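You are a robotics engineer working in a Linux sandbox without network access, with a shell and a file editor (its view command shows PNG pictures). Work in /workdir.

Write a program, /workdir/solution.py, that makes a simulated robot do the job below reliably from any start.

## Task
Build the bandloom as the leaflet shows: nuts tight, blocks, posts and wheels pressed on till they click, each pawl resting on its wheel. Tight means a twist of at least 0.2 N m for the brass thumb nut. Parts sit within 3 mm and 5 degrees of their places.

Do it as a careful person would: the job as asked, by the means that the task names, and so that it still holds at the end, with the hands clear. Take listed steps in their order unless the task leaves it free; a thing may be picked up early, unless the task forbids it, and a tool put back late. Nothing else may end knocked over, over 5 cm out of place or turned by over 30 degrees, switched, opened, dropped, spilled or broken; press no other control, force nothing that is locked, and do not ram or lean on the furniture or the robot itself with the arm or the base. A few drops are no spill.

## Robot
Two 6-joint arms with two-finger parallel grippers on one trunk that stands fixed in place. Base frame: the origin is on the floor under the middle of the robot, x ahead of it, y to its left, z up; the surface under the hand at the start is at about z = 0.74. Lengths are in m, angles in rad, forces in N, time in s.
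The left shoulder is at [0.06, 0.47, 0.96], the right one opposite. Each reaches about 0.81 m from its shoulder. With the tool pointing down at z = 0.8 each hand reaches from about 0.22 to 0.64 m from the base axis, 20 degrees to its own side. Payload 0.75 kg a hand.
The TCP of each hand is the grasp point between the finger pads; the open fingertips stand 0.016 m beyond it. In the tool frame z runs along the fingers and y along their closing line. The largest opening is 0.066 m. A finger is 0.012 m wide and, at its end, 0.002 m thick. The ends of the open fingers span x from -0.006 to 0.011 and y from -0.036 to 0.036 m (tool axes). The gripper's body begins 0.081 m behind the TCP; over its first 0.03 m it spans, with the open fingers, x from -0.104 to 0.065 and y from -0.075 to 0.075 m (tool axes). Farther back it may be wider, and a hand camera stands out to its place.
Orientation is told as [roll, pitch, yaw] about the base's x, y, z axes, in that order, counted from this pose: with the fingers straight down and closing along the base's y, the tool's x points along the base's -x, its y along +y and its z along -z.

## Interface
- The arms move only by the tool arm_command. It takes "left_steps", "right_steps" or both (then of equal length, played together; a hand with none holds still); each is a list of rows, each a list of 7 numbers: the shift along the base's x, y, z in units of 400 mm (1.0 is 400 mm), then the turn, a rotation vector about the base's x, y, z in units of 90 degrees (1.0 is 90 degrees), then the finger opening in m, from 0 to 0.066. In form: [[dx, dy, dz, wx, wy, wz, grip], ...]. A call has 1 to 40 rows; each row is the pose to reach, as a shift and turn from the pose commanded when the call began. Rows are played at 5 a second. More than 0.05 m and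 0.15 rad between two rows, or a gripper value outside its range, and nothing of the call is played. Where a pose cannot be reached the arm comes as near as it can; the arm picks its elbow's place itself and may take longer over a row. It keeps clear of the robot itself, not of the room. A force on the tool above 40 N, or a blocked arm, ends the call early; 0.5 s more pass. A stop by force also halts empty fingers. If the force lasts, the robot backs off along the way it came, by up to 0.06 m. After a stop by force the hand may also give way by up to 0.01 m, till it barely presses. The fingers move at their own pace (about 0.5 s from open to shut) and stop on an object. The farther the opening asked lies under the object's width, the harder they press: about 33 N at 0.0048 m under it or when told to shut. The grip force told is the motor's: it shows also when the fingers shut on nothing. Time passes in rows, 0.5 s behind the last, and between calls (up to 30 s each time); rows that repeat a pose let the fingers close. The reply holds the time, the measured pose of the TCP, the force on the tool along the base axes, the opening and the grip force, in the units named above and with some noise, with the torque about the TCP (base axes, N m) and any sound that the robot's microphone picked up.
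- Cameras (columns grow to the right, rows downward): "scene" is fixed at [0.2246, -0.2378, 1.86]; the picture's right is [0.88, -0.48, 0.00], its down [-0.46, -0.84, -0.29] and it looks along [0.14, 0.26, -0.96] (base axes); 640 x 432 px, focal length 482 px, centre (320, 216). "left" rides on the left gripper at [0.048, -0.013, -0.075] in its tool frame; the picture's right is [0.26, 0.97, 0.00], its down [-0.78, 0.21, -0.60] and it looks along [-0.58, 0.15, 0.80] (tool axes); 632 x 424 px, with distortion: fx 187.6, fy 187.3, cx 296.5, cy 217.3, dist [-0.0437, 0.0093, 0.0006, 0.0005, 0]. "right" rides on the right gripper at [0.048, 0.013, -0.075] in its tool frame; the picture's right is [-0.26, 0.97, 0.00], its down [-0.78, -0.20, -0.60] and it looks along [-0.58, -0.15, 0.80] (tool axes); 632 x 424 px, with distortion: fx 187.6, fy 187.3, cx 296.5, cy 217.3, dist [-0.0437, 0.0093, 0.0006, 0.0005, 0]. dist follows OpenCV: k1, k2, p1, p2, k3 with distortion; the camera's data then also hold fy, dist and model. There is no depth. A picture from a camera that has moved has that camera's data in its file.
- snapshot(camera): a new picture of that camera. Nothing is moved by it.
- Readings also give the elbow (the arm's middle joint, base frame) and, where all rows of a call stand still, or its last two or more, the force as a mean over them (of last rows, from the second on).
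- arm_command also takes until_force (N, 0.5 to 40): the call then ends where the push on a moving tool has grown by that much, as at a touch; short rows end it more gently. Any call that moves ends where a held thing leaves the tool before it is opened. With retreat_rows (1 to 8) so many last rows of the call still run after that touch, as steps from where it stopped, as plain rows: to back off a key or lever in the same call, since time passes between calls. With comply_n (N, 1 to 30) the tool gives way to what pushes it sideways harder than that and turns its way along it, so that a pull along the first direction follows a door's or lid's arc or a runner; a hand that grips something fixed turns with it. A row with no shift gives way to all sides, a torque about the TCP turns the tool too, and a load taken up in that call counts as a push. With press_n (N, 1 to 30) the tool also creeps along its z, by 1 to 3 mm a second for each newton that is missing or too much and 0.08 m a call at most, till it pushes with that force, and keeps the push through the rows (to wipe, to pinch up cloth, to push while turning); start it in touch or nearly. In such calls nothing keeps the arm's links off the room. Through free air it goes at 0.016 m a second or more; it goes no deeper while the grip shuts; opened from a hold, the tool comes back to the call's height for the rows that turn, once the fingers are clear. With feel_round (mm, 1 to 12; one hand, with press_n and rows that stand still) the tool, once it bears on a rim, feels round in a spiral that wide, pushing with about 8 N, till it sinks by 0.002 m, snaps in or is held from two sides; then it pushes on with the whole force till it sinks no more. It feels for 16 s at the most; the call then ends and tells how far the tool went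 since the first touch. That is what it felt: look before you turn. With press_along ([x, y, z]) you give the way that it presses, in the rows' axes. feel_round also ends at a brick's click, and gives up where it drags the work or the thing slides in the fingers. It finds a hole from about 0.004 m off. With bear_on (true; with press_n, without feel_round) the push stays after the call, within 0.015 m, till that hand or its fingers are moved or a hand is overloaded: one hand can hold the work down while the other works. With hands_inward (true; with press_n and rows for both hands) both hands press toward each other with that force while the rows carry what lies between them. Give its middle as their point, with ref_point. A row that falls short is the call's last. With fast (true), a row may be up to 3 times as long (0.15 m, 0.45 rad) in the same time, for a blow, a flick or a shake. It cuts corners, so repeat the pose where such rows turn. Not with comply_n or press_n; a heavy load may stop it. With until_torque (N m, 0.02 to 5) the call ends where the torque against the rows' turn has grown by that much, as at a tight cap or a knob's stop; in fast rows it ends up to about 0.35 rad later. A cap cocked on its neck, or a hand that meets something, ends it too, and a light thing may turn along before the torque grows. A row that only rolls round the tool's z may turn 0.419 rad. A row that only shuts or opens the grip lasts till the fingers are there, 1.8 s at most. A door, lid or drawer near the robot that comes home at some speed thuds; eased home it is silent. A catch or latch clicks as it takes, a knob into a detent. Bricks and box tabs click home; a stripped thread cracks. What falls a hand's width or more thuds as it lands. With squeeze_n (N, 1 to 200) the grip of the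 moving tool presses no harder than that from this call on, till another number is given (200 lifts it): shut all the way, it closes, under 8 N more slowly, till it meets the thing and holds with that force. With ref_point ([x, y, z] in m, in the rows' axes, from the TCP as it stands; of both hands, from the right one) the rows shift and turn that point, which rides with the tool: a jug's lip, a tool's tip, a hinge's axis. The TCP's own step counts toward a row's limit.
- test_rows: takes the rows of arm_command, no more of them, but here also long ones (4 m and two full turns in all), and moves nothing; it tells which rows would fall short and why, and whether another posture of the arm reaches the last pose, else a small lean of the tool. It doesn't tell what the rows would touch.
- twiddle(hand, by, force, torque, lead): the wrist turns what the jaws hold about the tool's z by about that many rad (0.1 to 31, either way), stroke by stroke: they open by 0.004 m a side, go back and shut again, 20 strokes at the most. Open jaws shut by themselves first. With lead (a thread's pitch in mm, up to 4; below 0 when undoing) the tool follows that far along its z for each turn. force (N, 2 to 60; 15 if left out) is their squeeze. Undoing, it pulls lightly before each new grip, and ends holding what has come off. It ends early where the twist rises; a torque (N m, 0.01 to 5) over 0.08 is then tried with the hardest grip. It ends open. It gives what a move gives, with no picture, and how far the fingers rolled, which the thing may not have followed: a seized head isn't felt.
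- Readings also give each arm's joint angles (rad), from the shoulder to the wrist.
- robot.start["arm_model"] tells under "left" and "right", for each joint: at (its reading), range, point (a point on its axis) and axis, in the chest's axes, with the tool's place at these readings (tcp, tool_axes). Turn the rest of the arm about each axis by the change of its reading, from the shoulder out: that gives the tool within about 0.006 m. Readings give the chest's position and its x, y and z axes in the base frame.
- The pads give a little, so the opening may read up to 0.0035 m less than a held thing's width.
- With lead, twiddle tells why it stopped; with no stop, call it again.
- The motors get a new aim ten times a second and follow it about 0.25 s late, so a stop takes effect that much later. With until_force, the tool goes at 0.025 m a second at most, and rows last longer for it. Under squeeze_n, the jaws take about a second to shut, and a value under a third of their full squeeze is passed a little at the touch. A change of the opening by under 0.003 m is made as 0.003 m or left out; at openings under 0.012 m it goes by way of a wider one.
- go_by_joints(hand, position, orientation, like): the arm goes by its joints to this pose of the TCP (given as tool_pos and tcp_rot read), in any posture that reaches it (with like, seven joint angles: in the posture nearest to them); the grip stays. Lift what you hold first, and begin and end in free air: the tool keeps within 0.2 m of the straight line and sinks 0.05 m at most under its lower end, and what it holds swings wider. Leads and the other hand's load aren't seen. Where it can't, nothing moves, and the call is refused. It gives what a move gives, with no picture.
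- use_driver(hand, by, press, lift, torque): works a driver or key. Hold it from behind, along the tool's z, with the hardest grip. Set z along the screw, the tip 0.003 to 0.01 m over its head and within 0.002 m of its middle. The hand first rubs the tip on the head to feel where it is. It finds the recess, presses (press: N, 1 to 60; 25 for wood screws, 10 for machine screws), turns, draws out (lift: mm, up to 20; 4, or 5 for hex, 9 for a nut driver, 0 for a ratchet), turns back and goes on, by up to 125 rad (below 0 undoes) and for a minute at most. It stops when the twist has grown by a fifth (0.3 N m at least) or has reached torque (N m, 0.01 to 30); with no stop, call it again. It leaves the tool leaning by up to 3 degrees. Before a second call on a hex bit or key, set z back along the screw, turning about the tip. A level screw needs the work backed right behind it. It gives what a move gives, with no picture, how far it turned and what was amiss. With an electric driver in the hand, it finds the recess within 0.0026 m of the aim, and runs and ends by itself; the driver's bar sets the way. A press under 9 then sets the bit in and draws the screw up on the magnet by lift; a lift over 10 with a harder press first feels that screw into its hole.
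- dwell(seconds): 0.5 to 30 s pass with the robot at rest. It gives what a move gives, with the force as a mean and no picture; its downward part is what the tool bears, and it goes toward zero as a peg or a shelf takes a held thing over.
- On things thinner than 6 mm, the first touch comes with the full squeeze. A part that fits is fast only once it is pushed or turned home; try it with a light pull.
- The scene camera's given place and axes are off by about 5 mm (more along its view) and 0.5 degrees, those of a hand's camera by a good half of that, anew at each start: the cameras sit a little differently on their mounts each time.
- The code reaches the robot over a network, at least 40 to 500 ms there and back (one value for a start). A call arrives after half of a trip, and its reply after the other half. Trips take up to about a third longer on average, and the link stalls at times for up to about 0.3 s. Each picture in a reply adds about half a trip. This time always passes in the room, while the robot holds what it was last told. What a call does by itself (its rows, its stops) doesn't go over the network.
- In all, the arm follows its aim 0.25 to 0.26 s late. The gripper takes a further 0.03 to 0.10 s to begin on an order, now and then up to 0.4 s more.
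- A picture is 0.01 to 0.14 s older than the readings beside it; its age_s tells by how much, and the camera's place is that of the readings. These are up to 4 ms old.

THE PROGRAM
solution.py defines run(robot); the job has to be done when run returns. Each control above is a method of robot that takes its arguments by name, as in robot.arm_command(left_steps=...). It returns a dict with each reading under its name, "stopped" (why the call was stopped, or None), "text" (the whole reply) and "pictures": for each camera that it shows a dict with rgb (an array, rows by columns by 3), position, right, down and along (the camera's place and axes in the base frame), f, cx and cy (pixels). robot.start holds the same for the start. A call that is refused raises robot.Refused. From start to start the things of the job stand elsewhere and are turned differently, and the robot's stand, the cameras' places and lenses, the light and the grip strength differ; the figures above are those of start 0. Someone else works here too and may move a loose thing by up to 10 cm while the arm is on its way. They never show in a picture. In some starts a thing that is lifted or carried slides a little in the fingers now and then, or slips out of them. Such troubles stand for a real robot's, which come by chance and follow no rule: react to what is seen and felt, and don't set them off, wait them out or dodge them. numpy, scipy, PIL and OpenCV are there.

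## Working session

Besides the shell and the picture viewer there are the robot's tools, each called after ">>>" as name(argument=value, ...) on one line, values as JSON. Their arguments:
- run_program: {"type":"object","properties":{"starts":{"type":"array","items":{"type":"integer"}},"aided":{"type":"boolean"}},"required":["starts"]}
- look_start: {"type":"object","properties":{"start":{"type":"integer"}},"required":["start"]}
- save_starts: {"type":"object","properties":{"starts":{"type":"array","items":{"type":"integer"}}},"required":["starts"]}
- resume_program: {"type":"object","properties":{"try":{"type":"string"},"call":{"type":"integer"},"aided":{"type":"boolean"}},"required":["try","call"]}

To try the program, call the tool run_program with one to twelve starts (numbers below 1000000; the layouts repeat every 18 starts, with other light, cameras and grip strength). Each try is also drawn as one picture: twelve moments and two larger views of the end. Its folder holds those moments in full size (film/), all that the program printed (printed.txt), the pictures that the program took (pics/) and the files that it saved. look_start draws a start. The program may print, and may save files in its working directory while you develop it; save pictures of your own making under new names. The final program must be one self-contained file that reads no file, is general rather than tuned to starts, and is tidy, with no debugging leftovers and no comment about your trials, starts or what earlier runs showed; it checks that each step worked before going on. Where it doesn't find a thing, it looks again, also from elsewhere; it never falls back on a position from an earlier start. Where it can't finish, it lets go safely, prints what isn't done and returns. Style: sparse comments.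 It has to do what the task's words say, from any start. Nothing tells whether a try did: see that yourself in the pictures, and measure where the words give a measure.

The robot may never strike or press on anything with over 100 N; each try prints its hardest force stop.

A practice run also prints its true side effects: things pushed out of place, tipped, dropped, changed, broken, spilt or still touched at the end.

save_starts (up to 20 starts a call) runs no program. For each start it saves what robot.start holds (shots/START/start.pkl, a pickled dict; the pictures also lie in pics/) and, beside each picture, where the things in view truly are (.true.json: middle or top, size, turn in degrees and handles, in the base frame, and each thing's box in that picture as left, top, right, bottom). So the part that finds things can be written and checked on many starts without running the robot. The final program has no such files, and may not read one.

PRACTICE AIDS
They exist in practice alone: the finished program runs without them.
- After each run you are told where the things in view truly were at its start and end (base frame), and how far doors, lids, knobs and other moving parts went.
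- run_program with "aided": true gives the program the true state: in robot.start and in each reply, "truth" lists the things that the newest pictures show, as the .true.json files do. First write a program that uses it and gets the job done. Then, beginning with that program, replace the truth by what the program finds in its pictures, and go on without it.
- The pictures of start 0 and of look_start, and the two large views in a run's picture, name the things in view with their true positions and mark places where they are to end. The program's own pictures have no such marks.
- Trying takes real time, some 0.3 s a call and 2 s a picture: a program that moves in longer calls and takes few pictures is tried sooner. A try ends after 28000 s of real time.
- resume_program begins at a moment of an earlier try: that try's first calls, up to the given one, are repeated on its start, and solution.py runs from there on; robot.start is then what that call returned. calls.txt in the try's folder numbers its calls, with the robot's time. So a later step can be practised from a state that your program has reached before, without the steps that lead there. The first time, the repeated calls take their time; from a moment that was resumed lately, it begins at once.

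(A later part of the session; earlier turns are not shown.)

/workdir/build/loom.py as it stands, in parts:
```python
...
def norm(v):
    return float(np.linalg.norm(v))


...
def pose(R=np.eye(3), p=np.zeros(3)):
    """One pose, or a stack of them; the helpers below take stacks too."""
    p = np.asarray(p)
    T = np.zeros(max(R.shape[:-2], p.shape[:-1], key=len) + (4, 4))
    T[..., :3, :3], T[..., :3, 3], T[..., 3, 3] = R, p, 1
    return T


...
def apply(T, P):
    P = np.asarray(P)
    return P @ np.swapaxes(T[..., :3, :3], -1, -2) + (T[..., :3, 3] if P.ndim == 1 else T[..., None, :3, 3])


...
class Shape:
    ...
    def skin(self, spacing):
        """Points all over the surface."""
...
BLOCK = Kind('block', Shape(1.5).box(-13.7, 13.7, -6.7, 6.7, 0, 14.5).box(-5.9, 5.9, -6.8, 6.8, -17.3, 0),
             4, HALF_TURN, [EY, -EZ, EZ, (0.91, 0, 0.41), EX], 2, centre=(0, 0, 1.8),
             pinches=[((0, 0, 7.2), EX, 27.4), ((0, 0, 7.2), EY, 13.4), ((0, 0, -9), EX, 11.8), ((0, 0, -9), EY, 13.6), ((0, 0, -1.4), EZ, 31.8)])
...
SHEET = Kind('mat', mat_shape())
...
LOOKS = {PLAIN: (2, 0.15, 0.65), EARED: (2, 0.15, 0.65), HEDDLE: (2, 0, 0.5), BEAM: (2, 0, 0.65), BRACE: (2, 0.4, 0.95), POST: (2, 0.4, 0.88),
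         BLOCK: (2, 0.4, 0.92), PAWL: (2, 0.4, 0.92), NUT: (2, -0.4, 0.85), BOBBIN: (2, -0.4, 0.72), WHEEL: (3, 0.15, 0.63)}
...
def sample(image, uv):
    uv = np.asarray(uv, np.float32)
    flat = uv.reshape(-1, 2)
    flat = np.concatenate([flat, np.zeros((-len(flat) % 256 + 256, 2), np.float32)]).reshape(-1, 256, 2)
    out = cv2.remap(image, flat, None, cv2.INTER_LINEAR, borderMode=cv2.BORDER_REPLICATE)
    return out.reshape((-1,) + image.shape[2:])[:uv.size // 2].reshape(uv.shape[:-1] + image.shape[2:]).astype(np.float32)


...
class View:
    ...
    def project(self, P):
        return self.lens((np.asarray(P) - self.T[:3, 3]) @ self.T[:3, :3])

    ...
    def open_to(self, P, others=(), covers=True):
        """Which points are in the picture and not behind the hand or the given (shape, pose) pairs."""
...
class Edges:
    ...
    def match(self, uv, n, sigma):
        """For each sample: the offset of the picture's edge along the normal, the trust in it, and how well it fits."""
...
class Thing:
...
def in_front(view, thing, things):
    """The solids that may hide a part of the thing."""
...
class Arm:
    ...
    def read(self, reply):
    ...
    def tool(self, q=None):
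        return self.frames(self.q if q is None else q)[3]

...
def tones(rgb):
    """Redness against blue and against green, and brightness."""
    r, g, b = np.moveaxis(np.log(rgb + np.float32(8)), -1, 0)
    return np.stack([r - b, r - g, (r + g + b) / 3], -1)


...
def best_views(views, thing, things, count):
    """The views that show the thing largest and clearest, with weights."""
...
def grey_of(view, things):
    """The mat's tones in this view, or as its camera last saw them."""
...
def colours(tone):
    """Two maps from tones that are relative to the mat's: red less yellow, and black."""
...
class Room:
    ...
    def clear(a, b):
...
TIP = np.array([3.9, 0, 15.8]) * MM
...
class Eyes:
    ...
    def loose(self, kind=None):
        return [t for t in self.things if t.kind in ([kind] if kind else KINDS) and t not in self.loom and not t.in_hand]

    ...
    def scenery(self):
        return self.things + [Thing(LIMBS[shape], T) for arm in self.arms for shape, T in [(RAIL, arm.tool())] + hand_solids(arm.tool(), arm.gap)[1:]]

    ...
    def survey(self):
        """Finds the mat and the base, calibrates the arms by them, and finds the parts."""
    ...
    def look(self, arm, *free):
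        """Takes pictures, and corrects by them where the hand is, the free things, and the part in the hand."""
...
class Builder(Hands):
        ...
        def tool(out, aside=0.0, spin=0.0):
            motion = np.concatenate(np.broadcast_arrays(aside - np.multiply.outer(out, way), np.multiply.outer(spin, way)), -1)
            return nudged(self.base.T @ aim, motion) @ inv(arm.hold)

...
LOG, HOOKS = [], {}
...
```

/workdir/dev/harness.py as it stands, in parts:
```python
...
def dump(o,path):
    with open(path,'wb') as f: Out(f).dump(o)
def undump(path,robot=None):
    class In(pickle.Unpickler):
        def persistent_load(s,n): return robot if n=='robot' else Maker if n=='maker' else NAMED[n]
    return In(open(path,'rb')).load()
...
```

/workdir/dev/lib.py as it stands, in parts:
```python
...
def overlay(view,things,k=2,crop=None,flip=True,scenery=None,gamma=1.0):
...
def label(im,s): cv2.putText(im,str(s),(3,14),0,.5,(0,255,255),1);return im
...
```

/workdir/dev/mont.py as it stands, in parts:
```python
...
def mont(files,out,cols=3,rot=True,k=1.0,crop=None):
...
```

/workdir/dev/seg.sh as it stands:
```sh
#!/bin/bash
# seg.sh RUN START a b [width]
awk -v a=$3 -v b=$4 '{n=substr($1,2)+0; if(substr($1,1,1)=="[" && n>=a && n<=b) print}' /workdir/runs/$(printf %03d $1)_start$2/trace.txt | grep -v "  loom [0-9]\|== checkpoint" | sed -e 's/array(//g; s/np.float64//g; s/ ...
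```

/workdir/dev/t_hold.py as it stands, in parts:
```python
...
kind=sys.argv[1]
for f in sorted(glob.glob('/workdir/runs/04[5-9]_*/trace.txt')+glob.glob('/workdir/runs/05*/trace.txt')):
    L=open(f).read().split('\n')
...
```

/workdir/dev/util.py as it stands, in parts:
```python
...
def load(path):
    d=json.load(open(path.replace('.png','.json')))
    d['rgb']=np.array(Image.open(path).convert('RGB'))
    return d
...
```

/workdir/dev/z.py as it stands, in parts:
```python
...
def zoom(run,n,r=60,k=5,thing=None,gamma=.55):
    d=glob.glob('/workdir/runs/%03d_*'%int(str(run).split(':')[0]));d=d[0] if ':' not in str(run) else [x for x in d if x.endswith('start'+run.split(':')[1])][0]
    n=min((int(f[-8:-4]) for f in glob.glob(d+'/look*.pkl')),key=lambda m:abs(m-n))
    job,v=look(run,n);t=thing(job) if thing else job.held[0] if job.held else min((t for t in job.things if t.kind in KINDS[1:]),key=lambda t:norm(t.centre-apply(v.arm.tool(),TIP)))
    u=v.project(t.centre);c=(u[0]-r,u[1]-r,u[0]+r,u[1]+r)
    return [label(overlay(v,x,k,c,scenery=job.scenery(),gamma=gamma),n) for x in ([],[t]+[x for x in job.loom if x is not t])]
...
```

```bash
cd /workdir/dev; cat z.py; cat ck.py; sed -n 1,80p harness.py; ls ../runs/047_start64/ | head -30; ls ../runs/047_start64/pics | wc -l
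```

```text
# z.py RUN n... : zoom on the held (or nearest) thing, plain and with overlay
from ck import *
def zoom(run,n,r=60,k=5,thing=None,gamma=.55):
    d=glob.glob('/workdir/runs/%03d_*'%int(str(run).split(':')[0]));d=d[0] if ':' not in str(run) else [x for x in d if x.endswith('start'+run.split(':')[1])][0]
    n=min((int(f[-8:-4]) for f in glob.glob(d+'/look*.pkl')),key=lambda m:abs(m-n))
    job,v=look(run,n);t=thing(job) if thing else job.held[0] if job.held else min((t for t in job.things if t.kind in KINDS[1:]),key=lambda t:norm(t.centre-apply(v.arm.tool(),TIP)))
    u=v.project(t.centre);c=(u[0]-r,u[1]-r,u[0]+r,u[1]+r)
    return [label(overlay(v,x,k,c,scenery=job.scenery(),gamma=gamma),n) for x in ([],[t]+[x for x in job.loom if x is not t])]
if __name__=='__main__':
    r=int(os.environ.get('R',60))
    ims=[zoom(sys.argv[1],int(n),r,220/r) for n in sys.argv[2:]]
    mont([i[0] for i in ims]+[i[1] for i in ims],'/tmp/a.png',len(ims))
from lib import *
import loom,io,glob,os
exec(open('/workdir/dev/harness.py').read().replace("open('trace.txt','a')","sys.stdout"),loom.__dict__)
from loom import *
def look(run,n):
    d=glob.glob('/workdir/runs/%03d_*'%int(str(run).split(':')[0]));d=d[0] if ':' not in str(run) else [x for x in d if x.endswith('start'+run.split(':')[1])][0]
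    return loom.undump('%s/look%04d.pkl'%(d,n))
mm=loom.mm
# dev harness: call counting, checkpoints, overlays
import io, traceback, glob
sys.path.insert(0,'/workdir/dev')
def mm(x,k=1): return ' '.join('%.*f'%(k,v*1e3) for v in np.ravel(x))
OUT=open('trace.txt','a')
def say(*a): print('[%d]'%Proxy.n,*a,file=OUT,flush=True)
class Proxy:
    n=0;last=None
    def __init__(s,r): s.r=r;s.start=r.start;s.Refused=r.Refused
    def __getattr__(s,name):
        f=getattr(s.r,name)
        def call(**k):
            Proxy.n+=1
            if Proxy.n>LIMIT: raise Halt('call limit')
            try: out=f(**k)
            except s.Refused as e: say('REFUSED',name,str(e)[:200]);raise
            if 'left_tool_pos' in out:
                Proxy.last=(Proxy.n,key(out))
                extra=[l for l in out['text'].splitlines() if not any(l.startswith(p) for p in ('clock','left_','right_','chest','left joints allow','right joints allow')) and 'joints allow' not in l]
                if extra or out['stopped']: say('  >>',name,out['stopped'] or '',' / '.join(l for l in extra if l!=out['stopped'])[:700])
            return out
        return call
def key(r): return '%.1f_%s'%(r['clock'],'_'.join('%.4f'%x for x in np.r_[r['left_tool_pos'][:2],r['right_tool_pos'][:2]]))
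NAMED={k.name+str(i):k for i,k in enumerate(KINDS+[SHEET,LEAFLET,PLATE]+[k for k,_ in FITTINGS])}
NAMED.update({'shape'+n:k.shape for n,k in list(NAMED.items())})
class Halt(BaseException): pass
LIMIT=3000
class Out(pickle.Pickler):
    def persistent_id(s,o):
        if isinstance(o,Proxy): return 'robot'
        if isinstance(o,(Kind,Shape)): return next(n for n,k in NAMED.items() if k is o)
    def reducer_override(s,o):
        if isinstance(o,np.random.Generator): return np.random.default_rng,(int(o.bit_generator.state['state']['state']%1000),)
        if isinstance(o,View): o.maps={}
        if isinstance(o,type) and o.__module__==View.__module__: return str,('cls:'+o.__name__,)
        if type(o).__module__==View.__module__ and not isinstance(o,type) and not callable(o): return getattr,(Maker,type(o).__name__),o.__dict__
        return NotImplemented
class _Maker:
    def __getattr__(s,n): c=globals()[n];return c.__new__(c)
    def __reduce__(s): raise
Maker=_Maker()
Out.persistent_id0=Out.persistent_id
Out.persistent_id=lambda s,o:'maker' if o is Maker else s.persistent_id0(o)
def dump(o,path):
    with open(path,'wb') as f: Out(f).dump(o)
def undump(path,robot=None):
    class In(pickle.Unpickler):
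        def persistent_load(s,n): return robot if n=='robot' else Maker if n=='maker' else NAMED[n]
    return In(open(path,'rb')).load()
def checkpoint(job,what=''):
    os.makedirs('/workdir/dev/ck',exist_ok=True)
    dump((Proxy.last[0],job),'/workdir/dev/ck/%s.pkl'%Proxy.last[1]);say('== checkpoint',Proxy.last[0],what,'cpu %.0f'%time.process_time())
def on_hold(job,views,d,f):
    say('  hold',mm(d),'fit %.2f'%f,*(['%.2f'%rate(copy.copy(job.held[0]),[v],[t for t in job.scenery() if not t.in_hand]) for v in views] if len(views)>1 else []));on_look(job,views,[])
def on_look(job,views,marks):
    views[0].second=views[1:]
    dump((job,views[0]),'look%04d.pkl'%Proxy.n) if KEEP else 0
    views[0].second=[]
KEEP=True
def on_survey(job,views):
    dump((job,views),'survey.pkl')
    say(' '.join('%s %s'%(k.name[:3],','.join('%d'%(100*t.merit) for t in job.things if t.kind is k)+'-'*(k.count-sum(t.kind is k for t in job.things))) for k in KINDS[1:]))
def on_mishap(e):
    say('MISHAP',e) if isinstance(e,Mishap) else say('MISHAP BUG',traceback.format_exc()[-700:])
    on_mishap.n=getattr(on_mishap,'n',0)+1
    if on_mishap.n>36: raise Halt('mishaps')
def on_review(job,goal,views):
    if goal is job.goals[0]: dump((job,views),'review.pkl')
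    if goal.kind not in (PAWL,BOBBIN,HEDDLE): job.sight(goal,views);goal.thing.T=job.base.T@goal.T
HOOKS.update(mishap=on_mishap,review=on_review,look=on_look,survey=on_survey,checkpoint=checkpoint,say=say,hold=on_hold)
def begin(robot,cls):
    robot=Proxy(robot)
    if robot.start['clock']>0:
        num=lambda k:np.array(k.split('_'),float)*(.01,1,1,1,1)
        f=min(sorted(glob.glob('/workdir/dev/ck/*.pkl'),key=os.path.getmtime)[::-1],key=lambda f:round(abs(num(os.path.basename(f)[:-4])-num(key(robot.start)))@(3,1,1,1,1),3))
        assert abs(num(os.path.basename(f)[:-4])-num(key(robot.start))).max()<.03,(f,key(robot.start))
        n,job=undump(f,robot);Proxy.n=n;Proxy.last=(n,key(robot.start))
        job.__class__=cls
        for a in job.arms: a.read(robot.start)
        job.heard.clear()
calls.txt
film
film.png
log.pkl
look0159.pkl
look0161.pkl
look0166.pkl
look0168.pkl
look0172.pkl
look0176.pkl
look0178.pkl
look0184.pkl
look0187.pkl
look0191.pkl
look0195.pkl
look0205.pkl
look0210.pkl
look0212.pkl
look0219.pkl
look0221.pkl
look0226.pkl
look0236.pkl
look0239.pkl
look0243.pkl
look0249.pkl
look0251.pkl
look0259.pkl
look0261.pkl
look0266.pkl
look0275.pkl
1140
```

```bash
cd /workdir; dev/seg.sh 47 64 1217 1440 170 | grep -v "orient" | head -70
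```

```text
[1217] near 0.51 0.34 -1 -12 -12 -488 63 48
[1217] refind block 0.02 []
[1217] search []
[1217] MISHAP no block is to be found
[1218] loom fit 0.77 0.78 -0.1 0.1 0.1 0.1 -0.0 -0.1
[1250] search [('block', [0.3014, 0.1742, 0.7529]), (-0.23))]
[1261] near 0.40 0.40 3 0 -1 110 -196 263
[1261] refind block 0.02 []
[1261] search [('block', [0.2983, 0.1964, 0.7512]), (-0.26))]
[1272] near 0.45 0.45 3 -16 4 149 -364 -55
[1272] refind block 0.02 []
[1272] search [('block', [ 0.5147, -0.0016, 0.7679]), (-0.27))]
[1283] near 0.51 0.51 -1 -3 4 -237 -53 -41
[1283] refind block 0.02 [([ 0.5136, -0.0044, 0.7716]), (0.51), 1.0)]
[1283] plan block 3.6 ['L13']
[1285] seen -0.5 1.7 -0.0 -5.0 -25.8 -34.5 fit 0.51
[1287] seen 0.3 0.0 0.2 21.0 4.9 29.8 fit 0.50
[1292] close left block miss 0.6 -0.6 -0.3 1.2 3.0 -2.4 gap 0.0 13.4 20.7
[1294] MISHAP the fingers missed the block
[1296] loom fit 0.77 0.78 -0.1 1.5 0.0 0.1 0.1 4.1
[1296] lost block [ 0.5134 -0.0027 0.7718]
[1306] near 0.51 0.51 -0 -2 1 34 49 30
[1306] refind block 0.02 [([ 0.5133, -0.0047, 0.7729]), (0.51), 1.0)]
[1306] plan block 3.8 ['R13']
[1308] seen 0.1 0.0 0.0 13.2 -23.6 -39.2 fit 0.47
[1310] seen 0.2 0.5 0.2 3.3 3.0 20.7 fit 0.45
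[1314] close right block miss -0.8 -0.3 0.4 0.7 -3.5 -1.5 gap 0.0 13.4 19.8
[1316] MISHAP the fingers missed the block
[1318] loom fit 0.77 0.78 1.5 1.2 0.1 0.1 -0.0 -1.5
[1318] lost block [ 0.5136 -0.0042 0.7732]
[1329] near 0.42 0.42 1 2 -2 94 6 17
[1329] refind block 0.02 []
[1352] near 0.47 0.45 2 -1 -7 141 22 21
[1352] refind block 0.11 [([ 0.5153, -0.0053, 0.766 ]), (0.47), 1.0)]
[1352] plan block 3.6 ['R13']
[1354] seen -0.1 -0.8 -0.1 12.1 -2.0 -22.1 fit 0.57
[1356] seen -0.8 -0.2 -0.3 5.1 -34.7 27.1 fit 0.50
[1360] close right block miss -0.1 -0.9 -0.0 3.9 -0.2 -4.7 gap 0.0 13.4 19.7
[1362] MISHAP the fingers missed the block
[1364] loom fit 0.78 0.78 0.3 -0.5 0.1 0.1 0.0 -5.2
[1364] lost block [ 0.5144 -0.0063 0.7657]
[1375] near 0.52 0.26 2 5 -5 -272 21 -34
[1375] refind block 0.02 []
[1399] near 0.48 0.47 1 4 -1 -343 43 -29
[1399] refind block 0.11 [([ 0.5152, -0.002 , 0.7641]), (0.48), 1.0)]
[1399] plan block 6.1 ['R13']
[1401] seen 1.1 -0.3 0.1 -1.0 29.1 -2.6 fit 0.50
[1403] seen -0.5 0.3 0.3 -8.1 14.4 -26.6 fit 0.53
[1409] close right block miss -1.2 -1.4 1.0 3.7 -1.5 3.0 gap 0.0 13.4 21.8
[1411] MISHAP the fingers missed the block
[1413] loom fit 0.77 0.77 1.5 1.1 0.1 0.1 -0.0 -1.9
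[1413] lost block [ 0.516 -0.002 0.7645]
[1423] near 0.48 0.42 1 1 -2 -77 -34 -4
[1423] refind block 0.02 [([ 0.5166, -0.0012, 0.7622]), (0.48), 1.0)]
[1423] plan block 6.5 ['R13', 'L12', 'R13']
[1425] seen -0.3 -3.0 0.1 -12.8 13.2 -20.6 fit 0.46
[1427] seen -0.7 -0.5 -0.4 -1.9 -25.5 -16.3 fit 0.52
[1430] close right block miss -0.7 -0.4 -0.5 -0.1 2.1 -3.0 gap 0.0 13.4 19.6
[1432] MISHAP the fingers missed the block
[1434] loom fit 0.77 0.78 0.5 -0.8 0.1 0.1 0.0 -4.2
[1434] lost block [ 0.5157 -0.0047 0.762 ]
```

```bash
cd /workdir/dev; cat > t_sv.py <<'E'
# t_sv.py RUN:start x y z : best survey views of a spot, plain and overlaid
from ck import *
loom.HOOKS.clear()
run,s=sys.argv[1].split(':');p=np.array(sys.argv[2:5],float)
job,views=loom.undump('/workdir/runs/%03d_start%s/survey.pkl'%(int(run),s))
t=Thing(BLOCK,pose(p=p))
vs,w=best_views(views+[job.scene],t,[x for x in job.things if norm(x.centre-p)>.015],5)
near=[x for x in job.things if x.kind is SHEET or norm(x.centre-p)<.05+x.shape.radius*.5]
print([(x.kind.name,x.centre,round(x.fit,2),round(x.merit,2)) for x in near])
ims=[]
for v in vs:
    u=v.project(p);r=int(v.f[0]/norm(p-v.T[:3,3])*float(os.environ.get('R',.04)));c=(u[0]-r,u[1]-r,u[0]+r,u[1]+r)
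    ims.append([label(cv2.resize(overlay(v,x,140/r,c,scenery=job.things,gamma=.8),(280,280)),'%d'%(1000*norm(p-v.T[:3,3]))) for x in ([],near)])
mont([i[0] for i in ims]+[i[1] for i in ims],'/tmp/a.png',len(ims))
E
python t_sv.py 47:64 0.311 0.187 0.753
```

```text
[('mat', array([0.4932, 0.2036, 0.7443]), np.float64(0.61), 1.0), ('block', array([0.312 , 0.186 , 0.7534]), np.float64(0.61), np.float64(0.02))]
```

View /tmp/a.png

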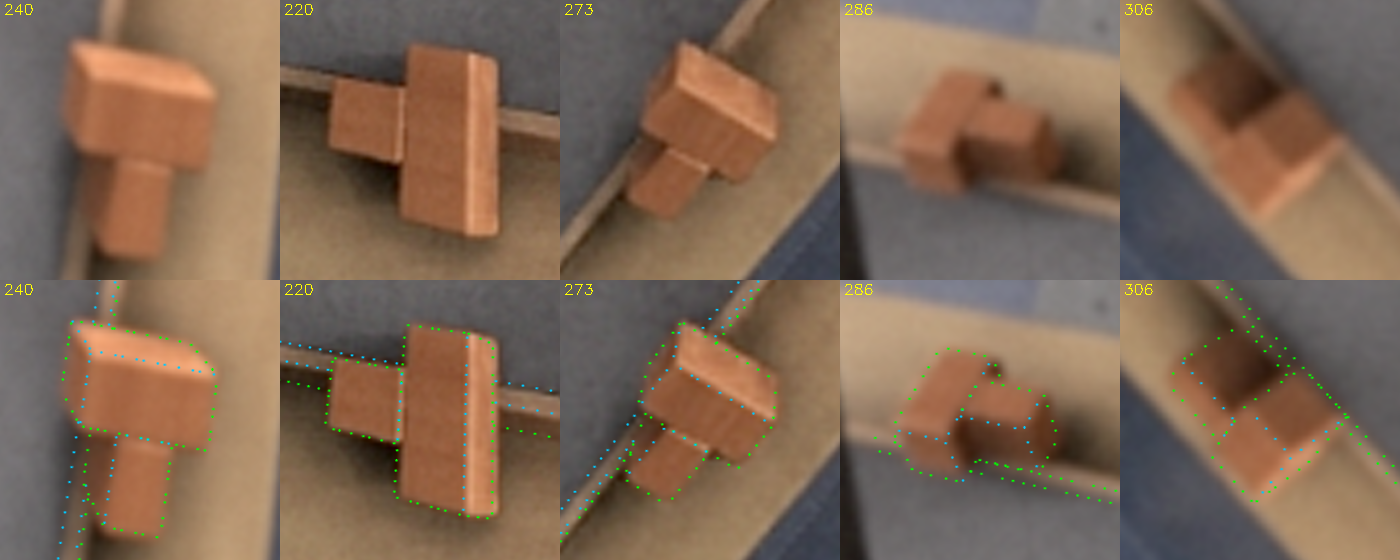

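```bash
cd /workdir/dev; R=110 W=330 python zz.py 47:64:1285 47:64:1287 47:64:1354 47:64:1401 2>&1 | tail -3; cat ../src/c_see.py | sed -n 1,246p
```

```text
# ---------------------------------------------------------------- pictures and edge fitting

def sample(image, uv):
    uv = np.asarray(uv, np.float32)
    flat = uv.reshape(-1, 2)
    flat = np.concatenate([flat, np.zeros((-len(flat) % 256 + 256, 2), np.float32)]).reshape(-1, 256, 2)
    out = cv2.remap(image, flat, None, cv2.INTER_LINEAR, borderMode=cv2.BORDER_REPLICATE)
    return out.reshape((-1,) + image.shape[2:])[:uv.size // 2].reshape(uv.shape[:-1] + image.shape[2:]).astype(np.float32)


def strength(g):
    g = np.maximum(g - 0.8, 0)
    return g / (g + 3.0)


class View:
    """A picture with its camera; T is the camera's pose, x to the right, y down, z along the view."""

    def __init__(self, picture):
        self.rgb = np.asarray(picture['rgb'], np.uint8)
        u, _, v = np.linalg.svd(np.array([picture['right'], picture['down'], picture['along']]).T)
        self.T = self.told = pose(u @ v, picture['position'])
        self.f = np.array([picture['f'], picture.get('fy', picture['f'])])
        self.c = np.array([picture['cx'], picture['cy']]) - 0.5
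        self.dist = np.array(picture.get('dist', np.zeros(5)), float)
        self.size = np.array(self.rgb.shape[1::-1])
        self.covered = np.zeros(self.size[::-1] // 2, bool)
        self.maps, self.arm = {}, None

    def lens(self, X):
        """Pixels of points in the camera's frame."""
        k1, k2, p1, p2 = self.dist[:4].tolist()
        z = np.maximum(X[..., 2], 1e-3)
        x, y = X[..., 0] / z, X[..., 1] / z
        r2 = np.minimum(x * x + y * y, 6)
        k = 1 + r2 * (k1 + k2 * r2)
        return np.stack([x * k + 2 * p1 * x * y + p2 * (r2 + 2 * x * x),
                         y * k + p1 * (r2 + 2 * y * y) + 2 * p2 * x * y], -1) * self.f + self.c

    def project(self, P):
        return self.lens((np.asarray(P) - self.T[:3, 3]) @ self.T[:3, :3])

    def flow(self, P):
        """Pixels of the points, and how they move for a metre along each world axis."""
        uv = self.project(P[..., None, :] + np.eye(4, 3, -1) * 1e-5)
        return uv[..., 0, :], (uv[..., 1:, :] - uv[..., :1, :]) * 1e5

    def cells(self, uv):
        """Flat indices into the half-size maps; whatever is out of the picture falls on their rim."""
        w, h = self.size // 2
        return np.clip(uv[..., 1] * 0.5 + 0.25, 0, h - 1).astype(np.int32) * w + np.clip(uv[..., 0] * 0.5 + 0.25, 0, w - 1).astype(np.int32)

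    def cover(self, solids, grow=2):
        """Marks the (shape, pose) pairs as hiding what is behind them."""
        mask = self.covered.astype(np.uint8)
        for shape, T in solids:
            for hull in shape.hulls:
                P = apply(T, hull)
                P = ((P[:, None] + np.linspace(0, 1, 5)[:, None, None, None] * (P - P[:, None])).reshape(-1, 3) - self.T[:3, 3]) @ self.T[:3, :3]
                P = P[P[:, 2] > 0.3 * np.hypot(P[:, 0], P[:, 1])]
                if len(P) > 2:
                    outline = cv2.convexHull((self.lens(P) / 2).astype(np.int32))
                    cv2.fillConvexPoly(mask, outline, 1)
                    cv2.polylines(mask, [outline], True, 1, 2 * grow)
        self.covered, self.maps = mask > 0, {}

    def open_to(self, P, others=(), covers=True):
        """Which points are in the picture and not behind the hand or the given (shape, pose) pairs."""
        uv = self.project(P)
        ok = ((uv > 3) & (uv < self.size - 4)).all(-1) & ~(self.covered.ravel()[self.cells(uv)] & covers)
        for shape, T in others:
            back, i = inv(T), np.flatnonzero(ok)
            if len(i):
                ok[i] = ~shape.hides(apply(back, P[i]), apply(back, self.T[:3, 3]))
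        return ok

    def edge_map(self, reach):
        """Half-size maps of edge strength within reach, above that of the neighbourhood, for twelve directions."""
        if reach not in self.maps:
            tone = cv2.GaussianBlur(np.sqrt(self.rgb.astype(np.float32) + 12) * 16, (0, 0), 0.7)
            gx, gy = cv2.Sobel(tone, -1, 1, 0, scale=1 / 8), cv2.Sobel(tone, -1, 0, 1, scale=1 / 8)
            a, b, c = (cv2.transform(x, np.full((1, 3), 1 / 3)) for x in (gx * gx, gy * gy, gx * gy))
            level, way = strength(0.6 * np.sqrt(a + b)), (cv2.phase(a - b, 2 * c) * (127.9 / PI)).astype(np.uint8)
            disc = cv2.getStructuringElement(cv2.MORPH_ELLIPSE, (2 * reach + 1,) * 2)
            maps = []
            for i in range(12):
                x = level * cv2.LUT(way, np.exp(5 * np.cos(np.arange(256) * PI / 128 - i * PI / 6) - 5).astype(np.float32))
                x = cv2.GaussianBlur(cv2.resize(cv2.dilate(x, disc), self.size // 2, interpolation=cv2.INTER_AREA), (0, 0), 0.3 * reach + 0.1)
                x = (x - 0.7 * cv2.blur(x, (4 * reach + 7,) * 2)) * ~self.covered
                x[[0, -1]], x[:, [0, -1]] = 0, 0
                maps.append((127 * x).astype(np.int8).ravel())
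            self.maps[reach] = np.array(maps)
        return self.maps[reach]


def facing(shape, eye):
    """Which edge samples are outlines or creases seen from the eyes, given in the shape's frame."""
    a, b = (eye.astype(np.float32) @ N.T.astype(np.float32) - (shape.P * N).sum(1).astype(np.float32) for N in (shape.N1, shape.N2))
    return a * b < 0, (np.minimum(a, b) > 0.002) & ~shape.smooth


def edge_scores(view, shape, poses, shifts, reach, count=40):
    """For each pose and each shift of it: the mean edge strength along the shape's edges."""
    maps, (w, h) = view.edge_map(reach), view.size // 2
    shifts, scores = np.c_[shifts, np.ones(len(shifts))].T.astype(np.float32), []
    for part in np.array_split(poses, len(poses) * max(count * shifts.shape[1], 4 * len(shape.P)) // 400000 + 1):
        if not len(part):
            continue
        outline, crease = facing(shape, apply(inv(part), view.T[:3, 3]))
        total = np.cumsum((outline + np.float32(0.5) * crease) * (shape.length * shape.exposed).astype(np.float32), axis=1)
        i = np.array([np.searchsorted(t, (np.arange(count) + 0.5) / count * t[-1]) for t in total])
        R = np.swapaxes(part[:, :3, :3], 1, 2)
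        uv, flow = view.flow(shape.P[i] @ R + part[:, None, :3, 3])
        t = ((shape.T[i] @ R)[..., None, :] @ flow)[..., 0, :]
        bins = np.round(np.arctan2(t[..., 0], -t[..., 1]) * 12 / PI).astype(np.int32) % 12
        motion = (np.concatenate([flow, uv[..., None, :] + 0.5], -2) / 2).reshape(-1, 4, 2).astype(np.float32)
        u, v = (np.clip(motion[..., k] @ shifts, 0, n - 1).astype(np.int32) for k, n in enumerate((int(w), int(h))))
        v *= int(w)
        v += u
        v += bins.reshape(-1, 1) * maps.shape[1]
        scores.append(maps.take(v).reshape(len(part), count, -1).sum(1, dtype=np.int32))
    return np.concatenate(scores) / np.float32(127 * count)


class Edges:
    """The edge samples of one shape that one view can show."""

    def __init__(self, view, shape, T, others=(), covers=True, spacing=2.5):
        self.view = view
        eye = apply(inv(T), view.T[:3, 3])
        outline, crease = facing(shape, eye)
        i = np.flatnonzero((outline | crease) & shape.exposed)
        P = apply(T, shape.P[i])
        span = np.linalg.norm(view.project(P + shape.T[i] @ T[:3, :3].T * shape.length[i, None]) - view.project(P), axis=1)
        keep = np.diff(np.floor(np.r_[0, np.cumsum(np.minimum(span, spacing))] / spacing)) > 0
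        i, P = i[keep], P[keep]
        ok = view.open_to(P, others, covers)
        ok[ok] = ~shape.hides(shape.P[i[ok]], eye)
        i = i[ok]
        self.outline, self.line, self.P, self.T = outline[i], shape.line[i], shape.P[i], shape.T[i]

    def __len__(self):
        return len(self.P)

    def place(self, T):
        """World points, their pixels, the edge normals there, and the motion along them for a metre along each world axis."""
        P = apply(T, self.P)
        uv, flow = self.view.flow(P)
        t = unit(((self.T @ T[:3, :3].T)[:, None] @ flow)[:, 0])
        n = np.stack([-t[:, 1], t[:, 0]], 1)
        return P, uv, n, (flow @ n[..., None])[..., 0]

    def contrast(self, uv, n, offsets):
        """Steepness of the picture across each sample at evenly spaced offsets, and its brightness there."""
        step = offsets[1] - offsets[0]
        k = max(1, int(round(0.75 / step)))
        grid = uv[:, None] + n[:, None] * (offsets[0] + step * np.arange(-k, len(offsets) + k))[:, None]
        along = np.stack([n[:, 1], -n[:, 0]], 1)[:, None] * 0.8
        tone = (sample(self.view.rgb, grid + along) + sample(self.view.rgb, grid - along)) / 2
        joined = ((self.line[1:] == self.line[:-1]) & (abs(np.diff(uv, axis=0)).max(1) < 14))[:, None, None].astype(np.float32)
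        total, count = tone.copy(), np.ones((len(tone), 1, 1), np.float32)
        total[1:] += tone[:-1] * joined
        total[:-1] += tone[1:] * joined
        count[1:] += joined
        count[:-1] += joined
        total /= count
        g = (total[:, 2 * k:] - total[:, :-2 * k]) / (2 * k * step)
        return np.sqrt((g * g).mean(2)), total[:, k:-k].mean(2)

    def match(self, uv, n, sigma):
        """For each sample: the offset of the picture's edge along the normal, the trust in it, and how well it fits."""
        step = 0.5 if sigma < 2.1 else 1.0 if sigma < 5 else 2.0
        k = int(np.ceil((2.2 * sigma + 1) / step))
        s = np.arange(-k, k + 1) * step
        g, tone = self.contrast(uv, n, s)
        a, b, c = g[:, :-2], g[:, 1:-1], g[:, 2:]
        at = s[1:-1] + step * np.clip(0.5 * (c - a) / np.maximum(2 * b - a - c, 1e-6), -0.5, 0.5)
        w = (b >= a) * (b > c) * strength(8 * b / np.sqrt(tone[:, 1:-1] + 12)) * np.exp(-0.5 * (at / sigma) ** 2)
        total = w.sum(1)
        return (w * at).sum(1) / (total + 1e-9), total / (total + 0.25), w.max(1)


class Thing:
    def __init__(self, kind, T):
        self.kind, self.shape, self.T = kind, kind.shape, T
        self.in_hand, self.lost, self.fit, self.merit = False, False, 1.0, 1.0

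    @property
    def centre(self):
        return apply(self.T, self.kind.centre)

    @property
    def solid(self):
        return self.shape, self.T


def in_front(view, thing, things):
    """The solids that may hide a part of the thing."""
    others = [t for t in things if t is not thing and t.kind is not SHEET]
    rays = np.array([apply(t.T, t.shape.middle) for t in [thing] + others]) - view.T[:3, 3]
    far, radii = np.linalg.norm(rays, axis=1), np.array([t.shape.radius for t in [thing] + others])
    cone = np.arcsin(np.minimum(radii / far, 1)) + PI * (radii > far)
    near = (angle(rays, rays[0]) < cone + cone[0]) & (far - radii < far[0] + radii[0])
    return [t.solid for t, close in zip(others, near[1:]) if close]


def spread(*sizes):
    """The covariance of independent motions, each given as (shift, turn) or as six numbers."""
    return np.diag(np.concatenate([np.repeat(s, 6 // len(s)) for s in sizes]) ** 2 + 1e-14)


def adjust(pairs, groups, prior, sigmas, scenery=(), offset=0.0):
    """Moves each group of views and things as one body until the edges of the (view, thing) pairs fit.

    prior is the covariance of the groups' motions, offset how far they have moved already.
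    Returns that motion, its covariance, and each pair's count of samples and mean fit.
    """
    trust, x = np.linalg.inv(prior), np.zeros(6 * len(groups)) + offset
    for k, sigma in enumerate(sigmas):
        if k % 3 == 0:
            edges = [Edges(v, t.shape, t.T, in_front(v, t, scenery), not t.in_hand) for v, t in pairs]
        origins = [getattr(g[0], 'centre', g[0].T[:3, 3]) for g in groups]
        H, b, fits = trust.copy(), -trust @ x, np.zeros((len(pairs), 2))
        for (view, thing), e, fit in zip(pairs, edges, fits):
            if len(e) < 3:
                continue
            P, uv, n, G = e.place(thing.T)
            r, w, good = e.match(uv, n, sigma)
            fit[:] = len(e), np.average(good, weights=1 + e.outline)
            signs = [(i, (thing in g) - (view in g)) for i, g in enumerate(groups) if (thing in g) != (view in g)]
            if signs:
                J = np.concatenate([s * np.c_[G, np.cross(P - origins[i], G)] for i, s in signs], 1)
                cols = np.concatenate([6 * i + np.arange(6) for i, _ in signs])
                shared = np.bincount(e.line, w)[e.line] * (0.02 + (G * G).sum(1) * 0.00012 ** 2)
                w = w * (0.6 + 0.4 * e.outline) / (0.25 * sigma ** 2 + shared)
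                H[np.ix_(cols, cols)] += (J.T * w) @ J
                b[cols] += J.T @ (w * r)
        step = np.linalg.solve(H, b) * (1.25 if k < len(sigmas) - 1 else 1)
        x += step
        for g, origin, s in zip(groups, origins, step.reshape(-1, 6)):
            motion = nudged(pose(p=origin), s) @ pose(p=-origin)
            for member in g:
                member.T = motion @ member.T
    return x, np.linalg.inv(H), fits
```

View /tmp/a.png

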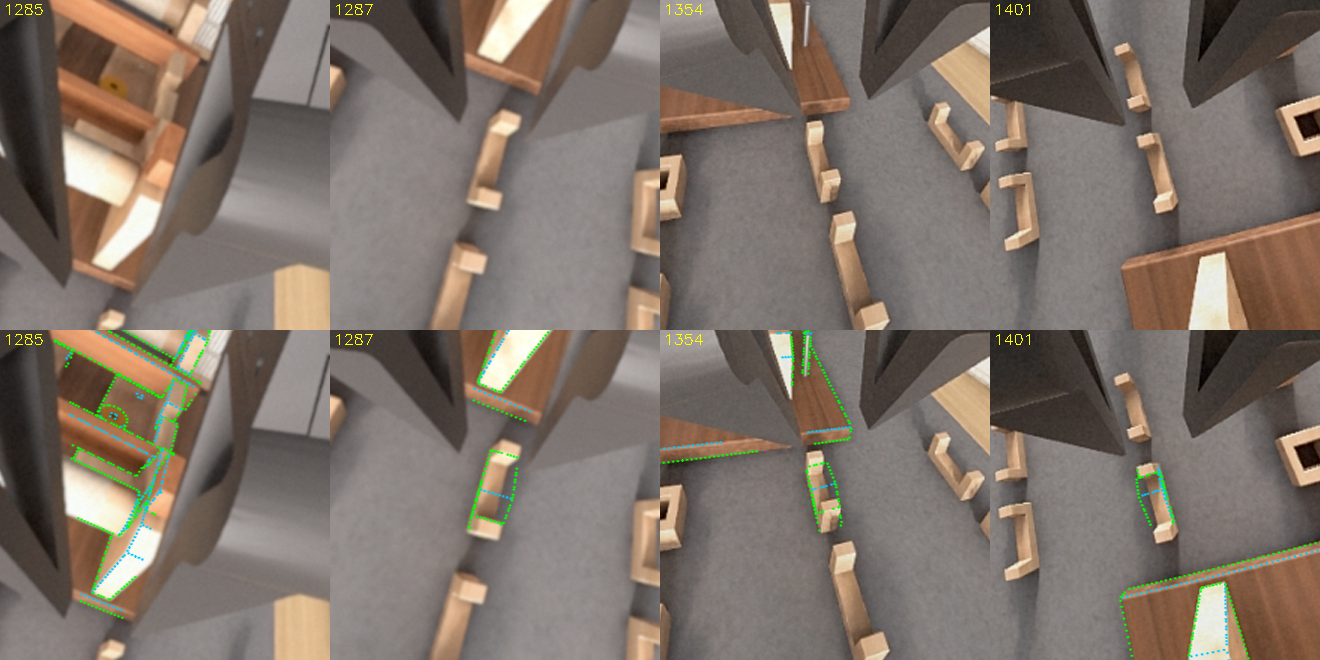

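```bash
cd /workdir/dev; grep -n "def tones" -A6 ../src/*.py; cat > t_col.py <<'E'
# colour of things at pre-pick looks
from ck import *
import re
loom.HOOKS.clear()
def tint(thing,views,things):
    colour,weight,_=LOOKS[thing.kind]
    P=apply(thing.T,thing.shape.skin(thing.shape.radius/6));out=[]
    for v in views:
        Q=P[v.open_to(P,in_front(v,thing,things))]
        if len(Q): out+=list(colours(tones(sample(cv2.blur(v.rgb,(2,2)),v.project(Q)))[None]-grey_of(v,things))[0,:,colour-2]*np.sign(weight))
    return np.mean(out) if out else np.nan
rows=[]
for d in sorted(glob.glob('/workdir/runs/04[67]_*')):
    L=open(d+'/trace.txt').read().split('\n')
    for i,l in enumerate(L):
        m=re.match(r'\[(\d+)\]\s+close (\w+) (\w+).*gap (\S+) (\S+)',l)
        if not m or m[3] not in ('block','post','pawl','nut','wheel','bobbin','brace'): continue
        prev=[x for x in L[max(i-6,0):i] if ' seen ' in x]
        if not prev or any('across' in x for x in L[i-3:i]): continue
        for x in prev[-2:]:
            n=int(x[1:x.index(']')])
            job,v=loom.undump(d+'/look%04d.pkl'%n)
            c=[t for t in job.loose() if t.kind.name==m[3]]
            if not c: continue
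            t=min(c,key=lambda t:norm(t.centre-apply(v.arm.tool(),TIP)))
            rows.append((m[3],float(m[4])>3,tint(t,[v],job.scenery()),float(x.split()[-1]),d[-11:].replace('_start',':')+':%d'%n))
pickle.dump(rows,open('/tmp/col.pkl','wb'))
for k in sorted({r[0] for r in rows}):
    for ok in (True,False):
        r=[x for x in rows if x[0]==k and x[1]==ok and x[2]==x[2]]
        if r:
            c=np.array([x[2] for x in r]);f=np.array([x[3] for x in r]);print(k,ok,len(r),'tint',np.percentile(c,[0,2,10,50,90,100]).round(2),'fit',np.percentile(f,[0,2,10,50,100]).round(2),[x[4] for x in sorted(r,key=lambda x:x[2]*(1 if ok else -1))[:3]])
E
time python t_col.py
```

```text
../src/e_calibrate.py:8:def tones(rgb):
../src/e_calibrate.py-9-    """Redness against blue and against green, and brightness."""
../src/e_calibrate.py-10-    r, g, b = np.moveaxis(np.log(rgb + np.float32(8)), -1, 0)
../src/e_calibrate.py-11-    return np.stack([r - b, r - g, (r + g + b) / 3], -1)
../src/e_calibrate.py-12-
../src/e_calibrate.py-13-
../src/e_calibrate.py-14-def find_slab(views, kind, level, middle, reach, yaws, inward):
--
../src/i_eyes.py:340:        def tones_at(view, P):
../src/i_eyes.py-341-            return tones(sample(cv2.blur(view.rgb, (2, 2)), view.project(P))) / (0.14, 0.1, 0.35)
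../src/i_eyes.py-342-
../src/i_eyes.py-343-        for arm in sorted(self.arms, key=lambda arm: not arm.watching):
../src/i_eyes.py-344-            self.park(arm)
../src/i_eyes.py-345-        old, self.scene, before = self.scene, self.overview(), {t: t.T for t in self.still}
../src/i_eyes.py-346-        self.follow_mat()
block True 212 tint [0.08 0.2  0.69 0.9  0.97 1.  ] fit [0.36 0.48 0.54 0.65 0.81] ['047:58:1206', '047:58:1208', '046:51:1156']
block False 30 tint [0.14 0.14 0.16 0.28 0.4  0.42] fit [0.33 0.35 0.43 0.5  0.72] ['047:64:1403', '047:64:1310', '047:64:1285']
bobbin True 30 tint [-0.32 -0.25 -0.13  0.09  0.26  0.32] fit [0.46 0.48 0.5  0.61 0.77] ['046:56:1388', '047:68:1538', '047:68:1540']
brace True 88 tint [0.59 0.61 0.66 0.8  0.96 1.  ] fit [0.57 0.58 0.62 0.7  0.84] ['047:63:589', '047:75:730', '046:55:647']
nut True 130 tint [-0.14  0.11  0.36  0.61  0.78  0.89] fit [0.46 0.5  0.58 0.64 0.77] ['047:75:215', '047:75:213', '046:51:413']
pawl True 78 tint [0.28 0.34 0.58 0.86 0.95 0.99] fit [0.51 0.53 0.61 0.71 0.81] ['047:75:1320', '047:75:1322', '047:69:1132']
post True 76 tint [0.7  0.71 0.78 0.9  0.96 0.97] fit [0.48 0.5  0.56 0.62 0.82] ['047:63:1233', '047:71:1232', '046:52:1329']
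post False 4 tint [0.95 0.95 0.95 0.96 0.96 0.96] fit [0.6  0.6  0.61 0.66 0.7 ] ['047:71:1282', '047:71:1306', '047:71:1304']
wheel True 108 tint [-0.07  0.08  0.19  0.42  0.56  0.63] fit [0.47 0.5  0.55 0.64 0.74] ['046:49:1078', '046:50:1262', '046:50:1264']
real	0m7.532s
user	0m6.074s
sys	0m0.831s
```

```bash
cd /workdir/dev; cat > t_zt.py <<'E'
# zoom on the loose thing nearest the tip
from z import *
r=int(os.environ.get('R',70));ims=[]
for a in sys.argv[1:]:
    run,s,n=a.split(':');job,v=look(run+':'+s,int(n))
    ims.append(zoom(run+':'+s,int(n),r,int(os.environ.get('W',260))/2/r,thing=lambda job:min(job.loose(),key=lambda t:norm(t.centre-apply(v.arm.tool(),TIP))),gamma=1))
mont([i[0] for i in ims]+[i[1] for i in ims],'/tmp/a.png',len(ims))
E
python t_zt.py 47:58:1206 46:51:1156 47:75:1320 47:75:215 47:69:1132; python -c "
import pickle
r=pickle.load(open('/tmp/col.pkl','rb'))
print([(x[4],round(float(x[2]),2)) for x in sorted(r,key=lambda x:x[2]) if x[0] in ('block','pawl') and x[1]][:24])"
```

```text
[('047:58:1206', 0.08), ('047:58:1208', 0.16), ('046:51:1156', 0.16), ('046:51:1154', 0.16), ('047:71:888', 0.18), ('047:62:877', 0.27), ('047:75:1320', 0.28), ('047:75:1322', 0.28), ('047:71:771', 0.31), ('047:62:879', 0.33), ('047:69:1132', 0.39), ('046:49:874', 0.44), ('047:71:890', 0.47), ('046:49:876', 0.49), ('046:50:1543', 0.55), ('047:72:1043', 0.56), ('047:72:1041', 0.56), ('046:50:1545', 0.56), ('046:50:1444', 0.57), ('047:62:1010', 0.58), ('047:59:1190', 0.58), ('047:59:1192', 0.58), ('047:69:859', 0.58), ('047:63:754', 0.58)]
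```

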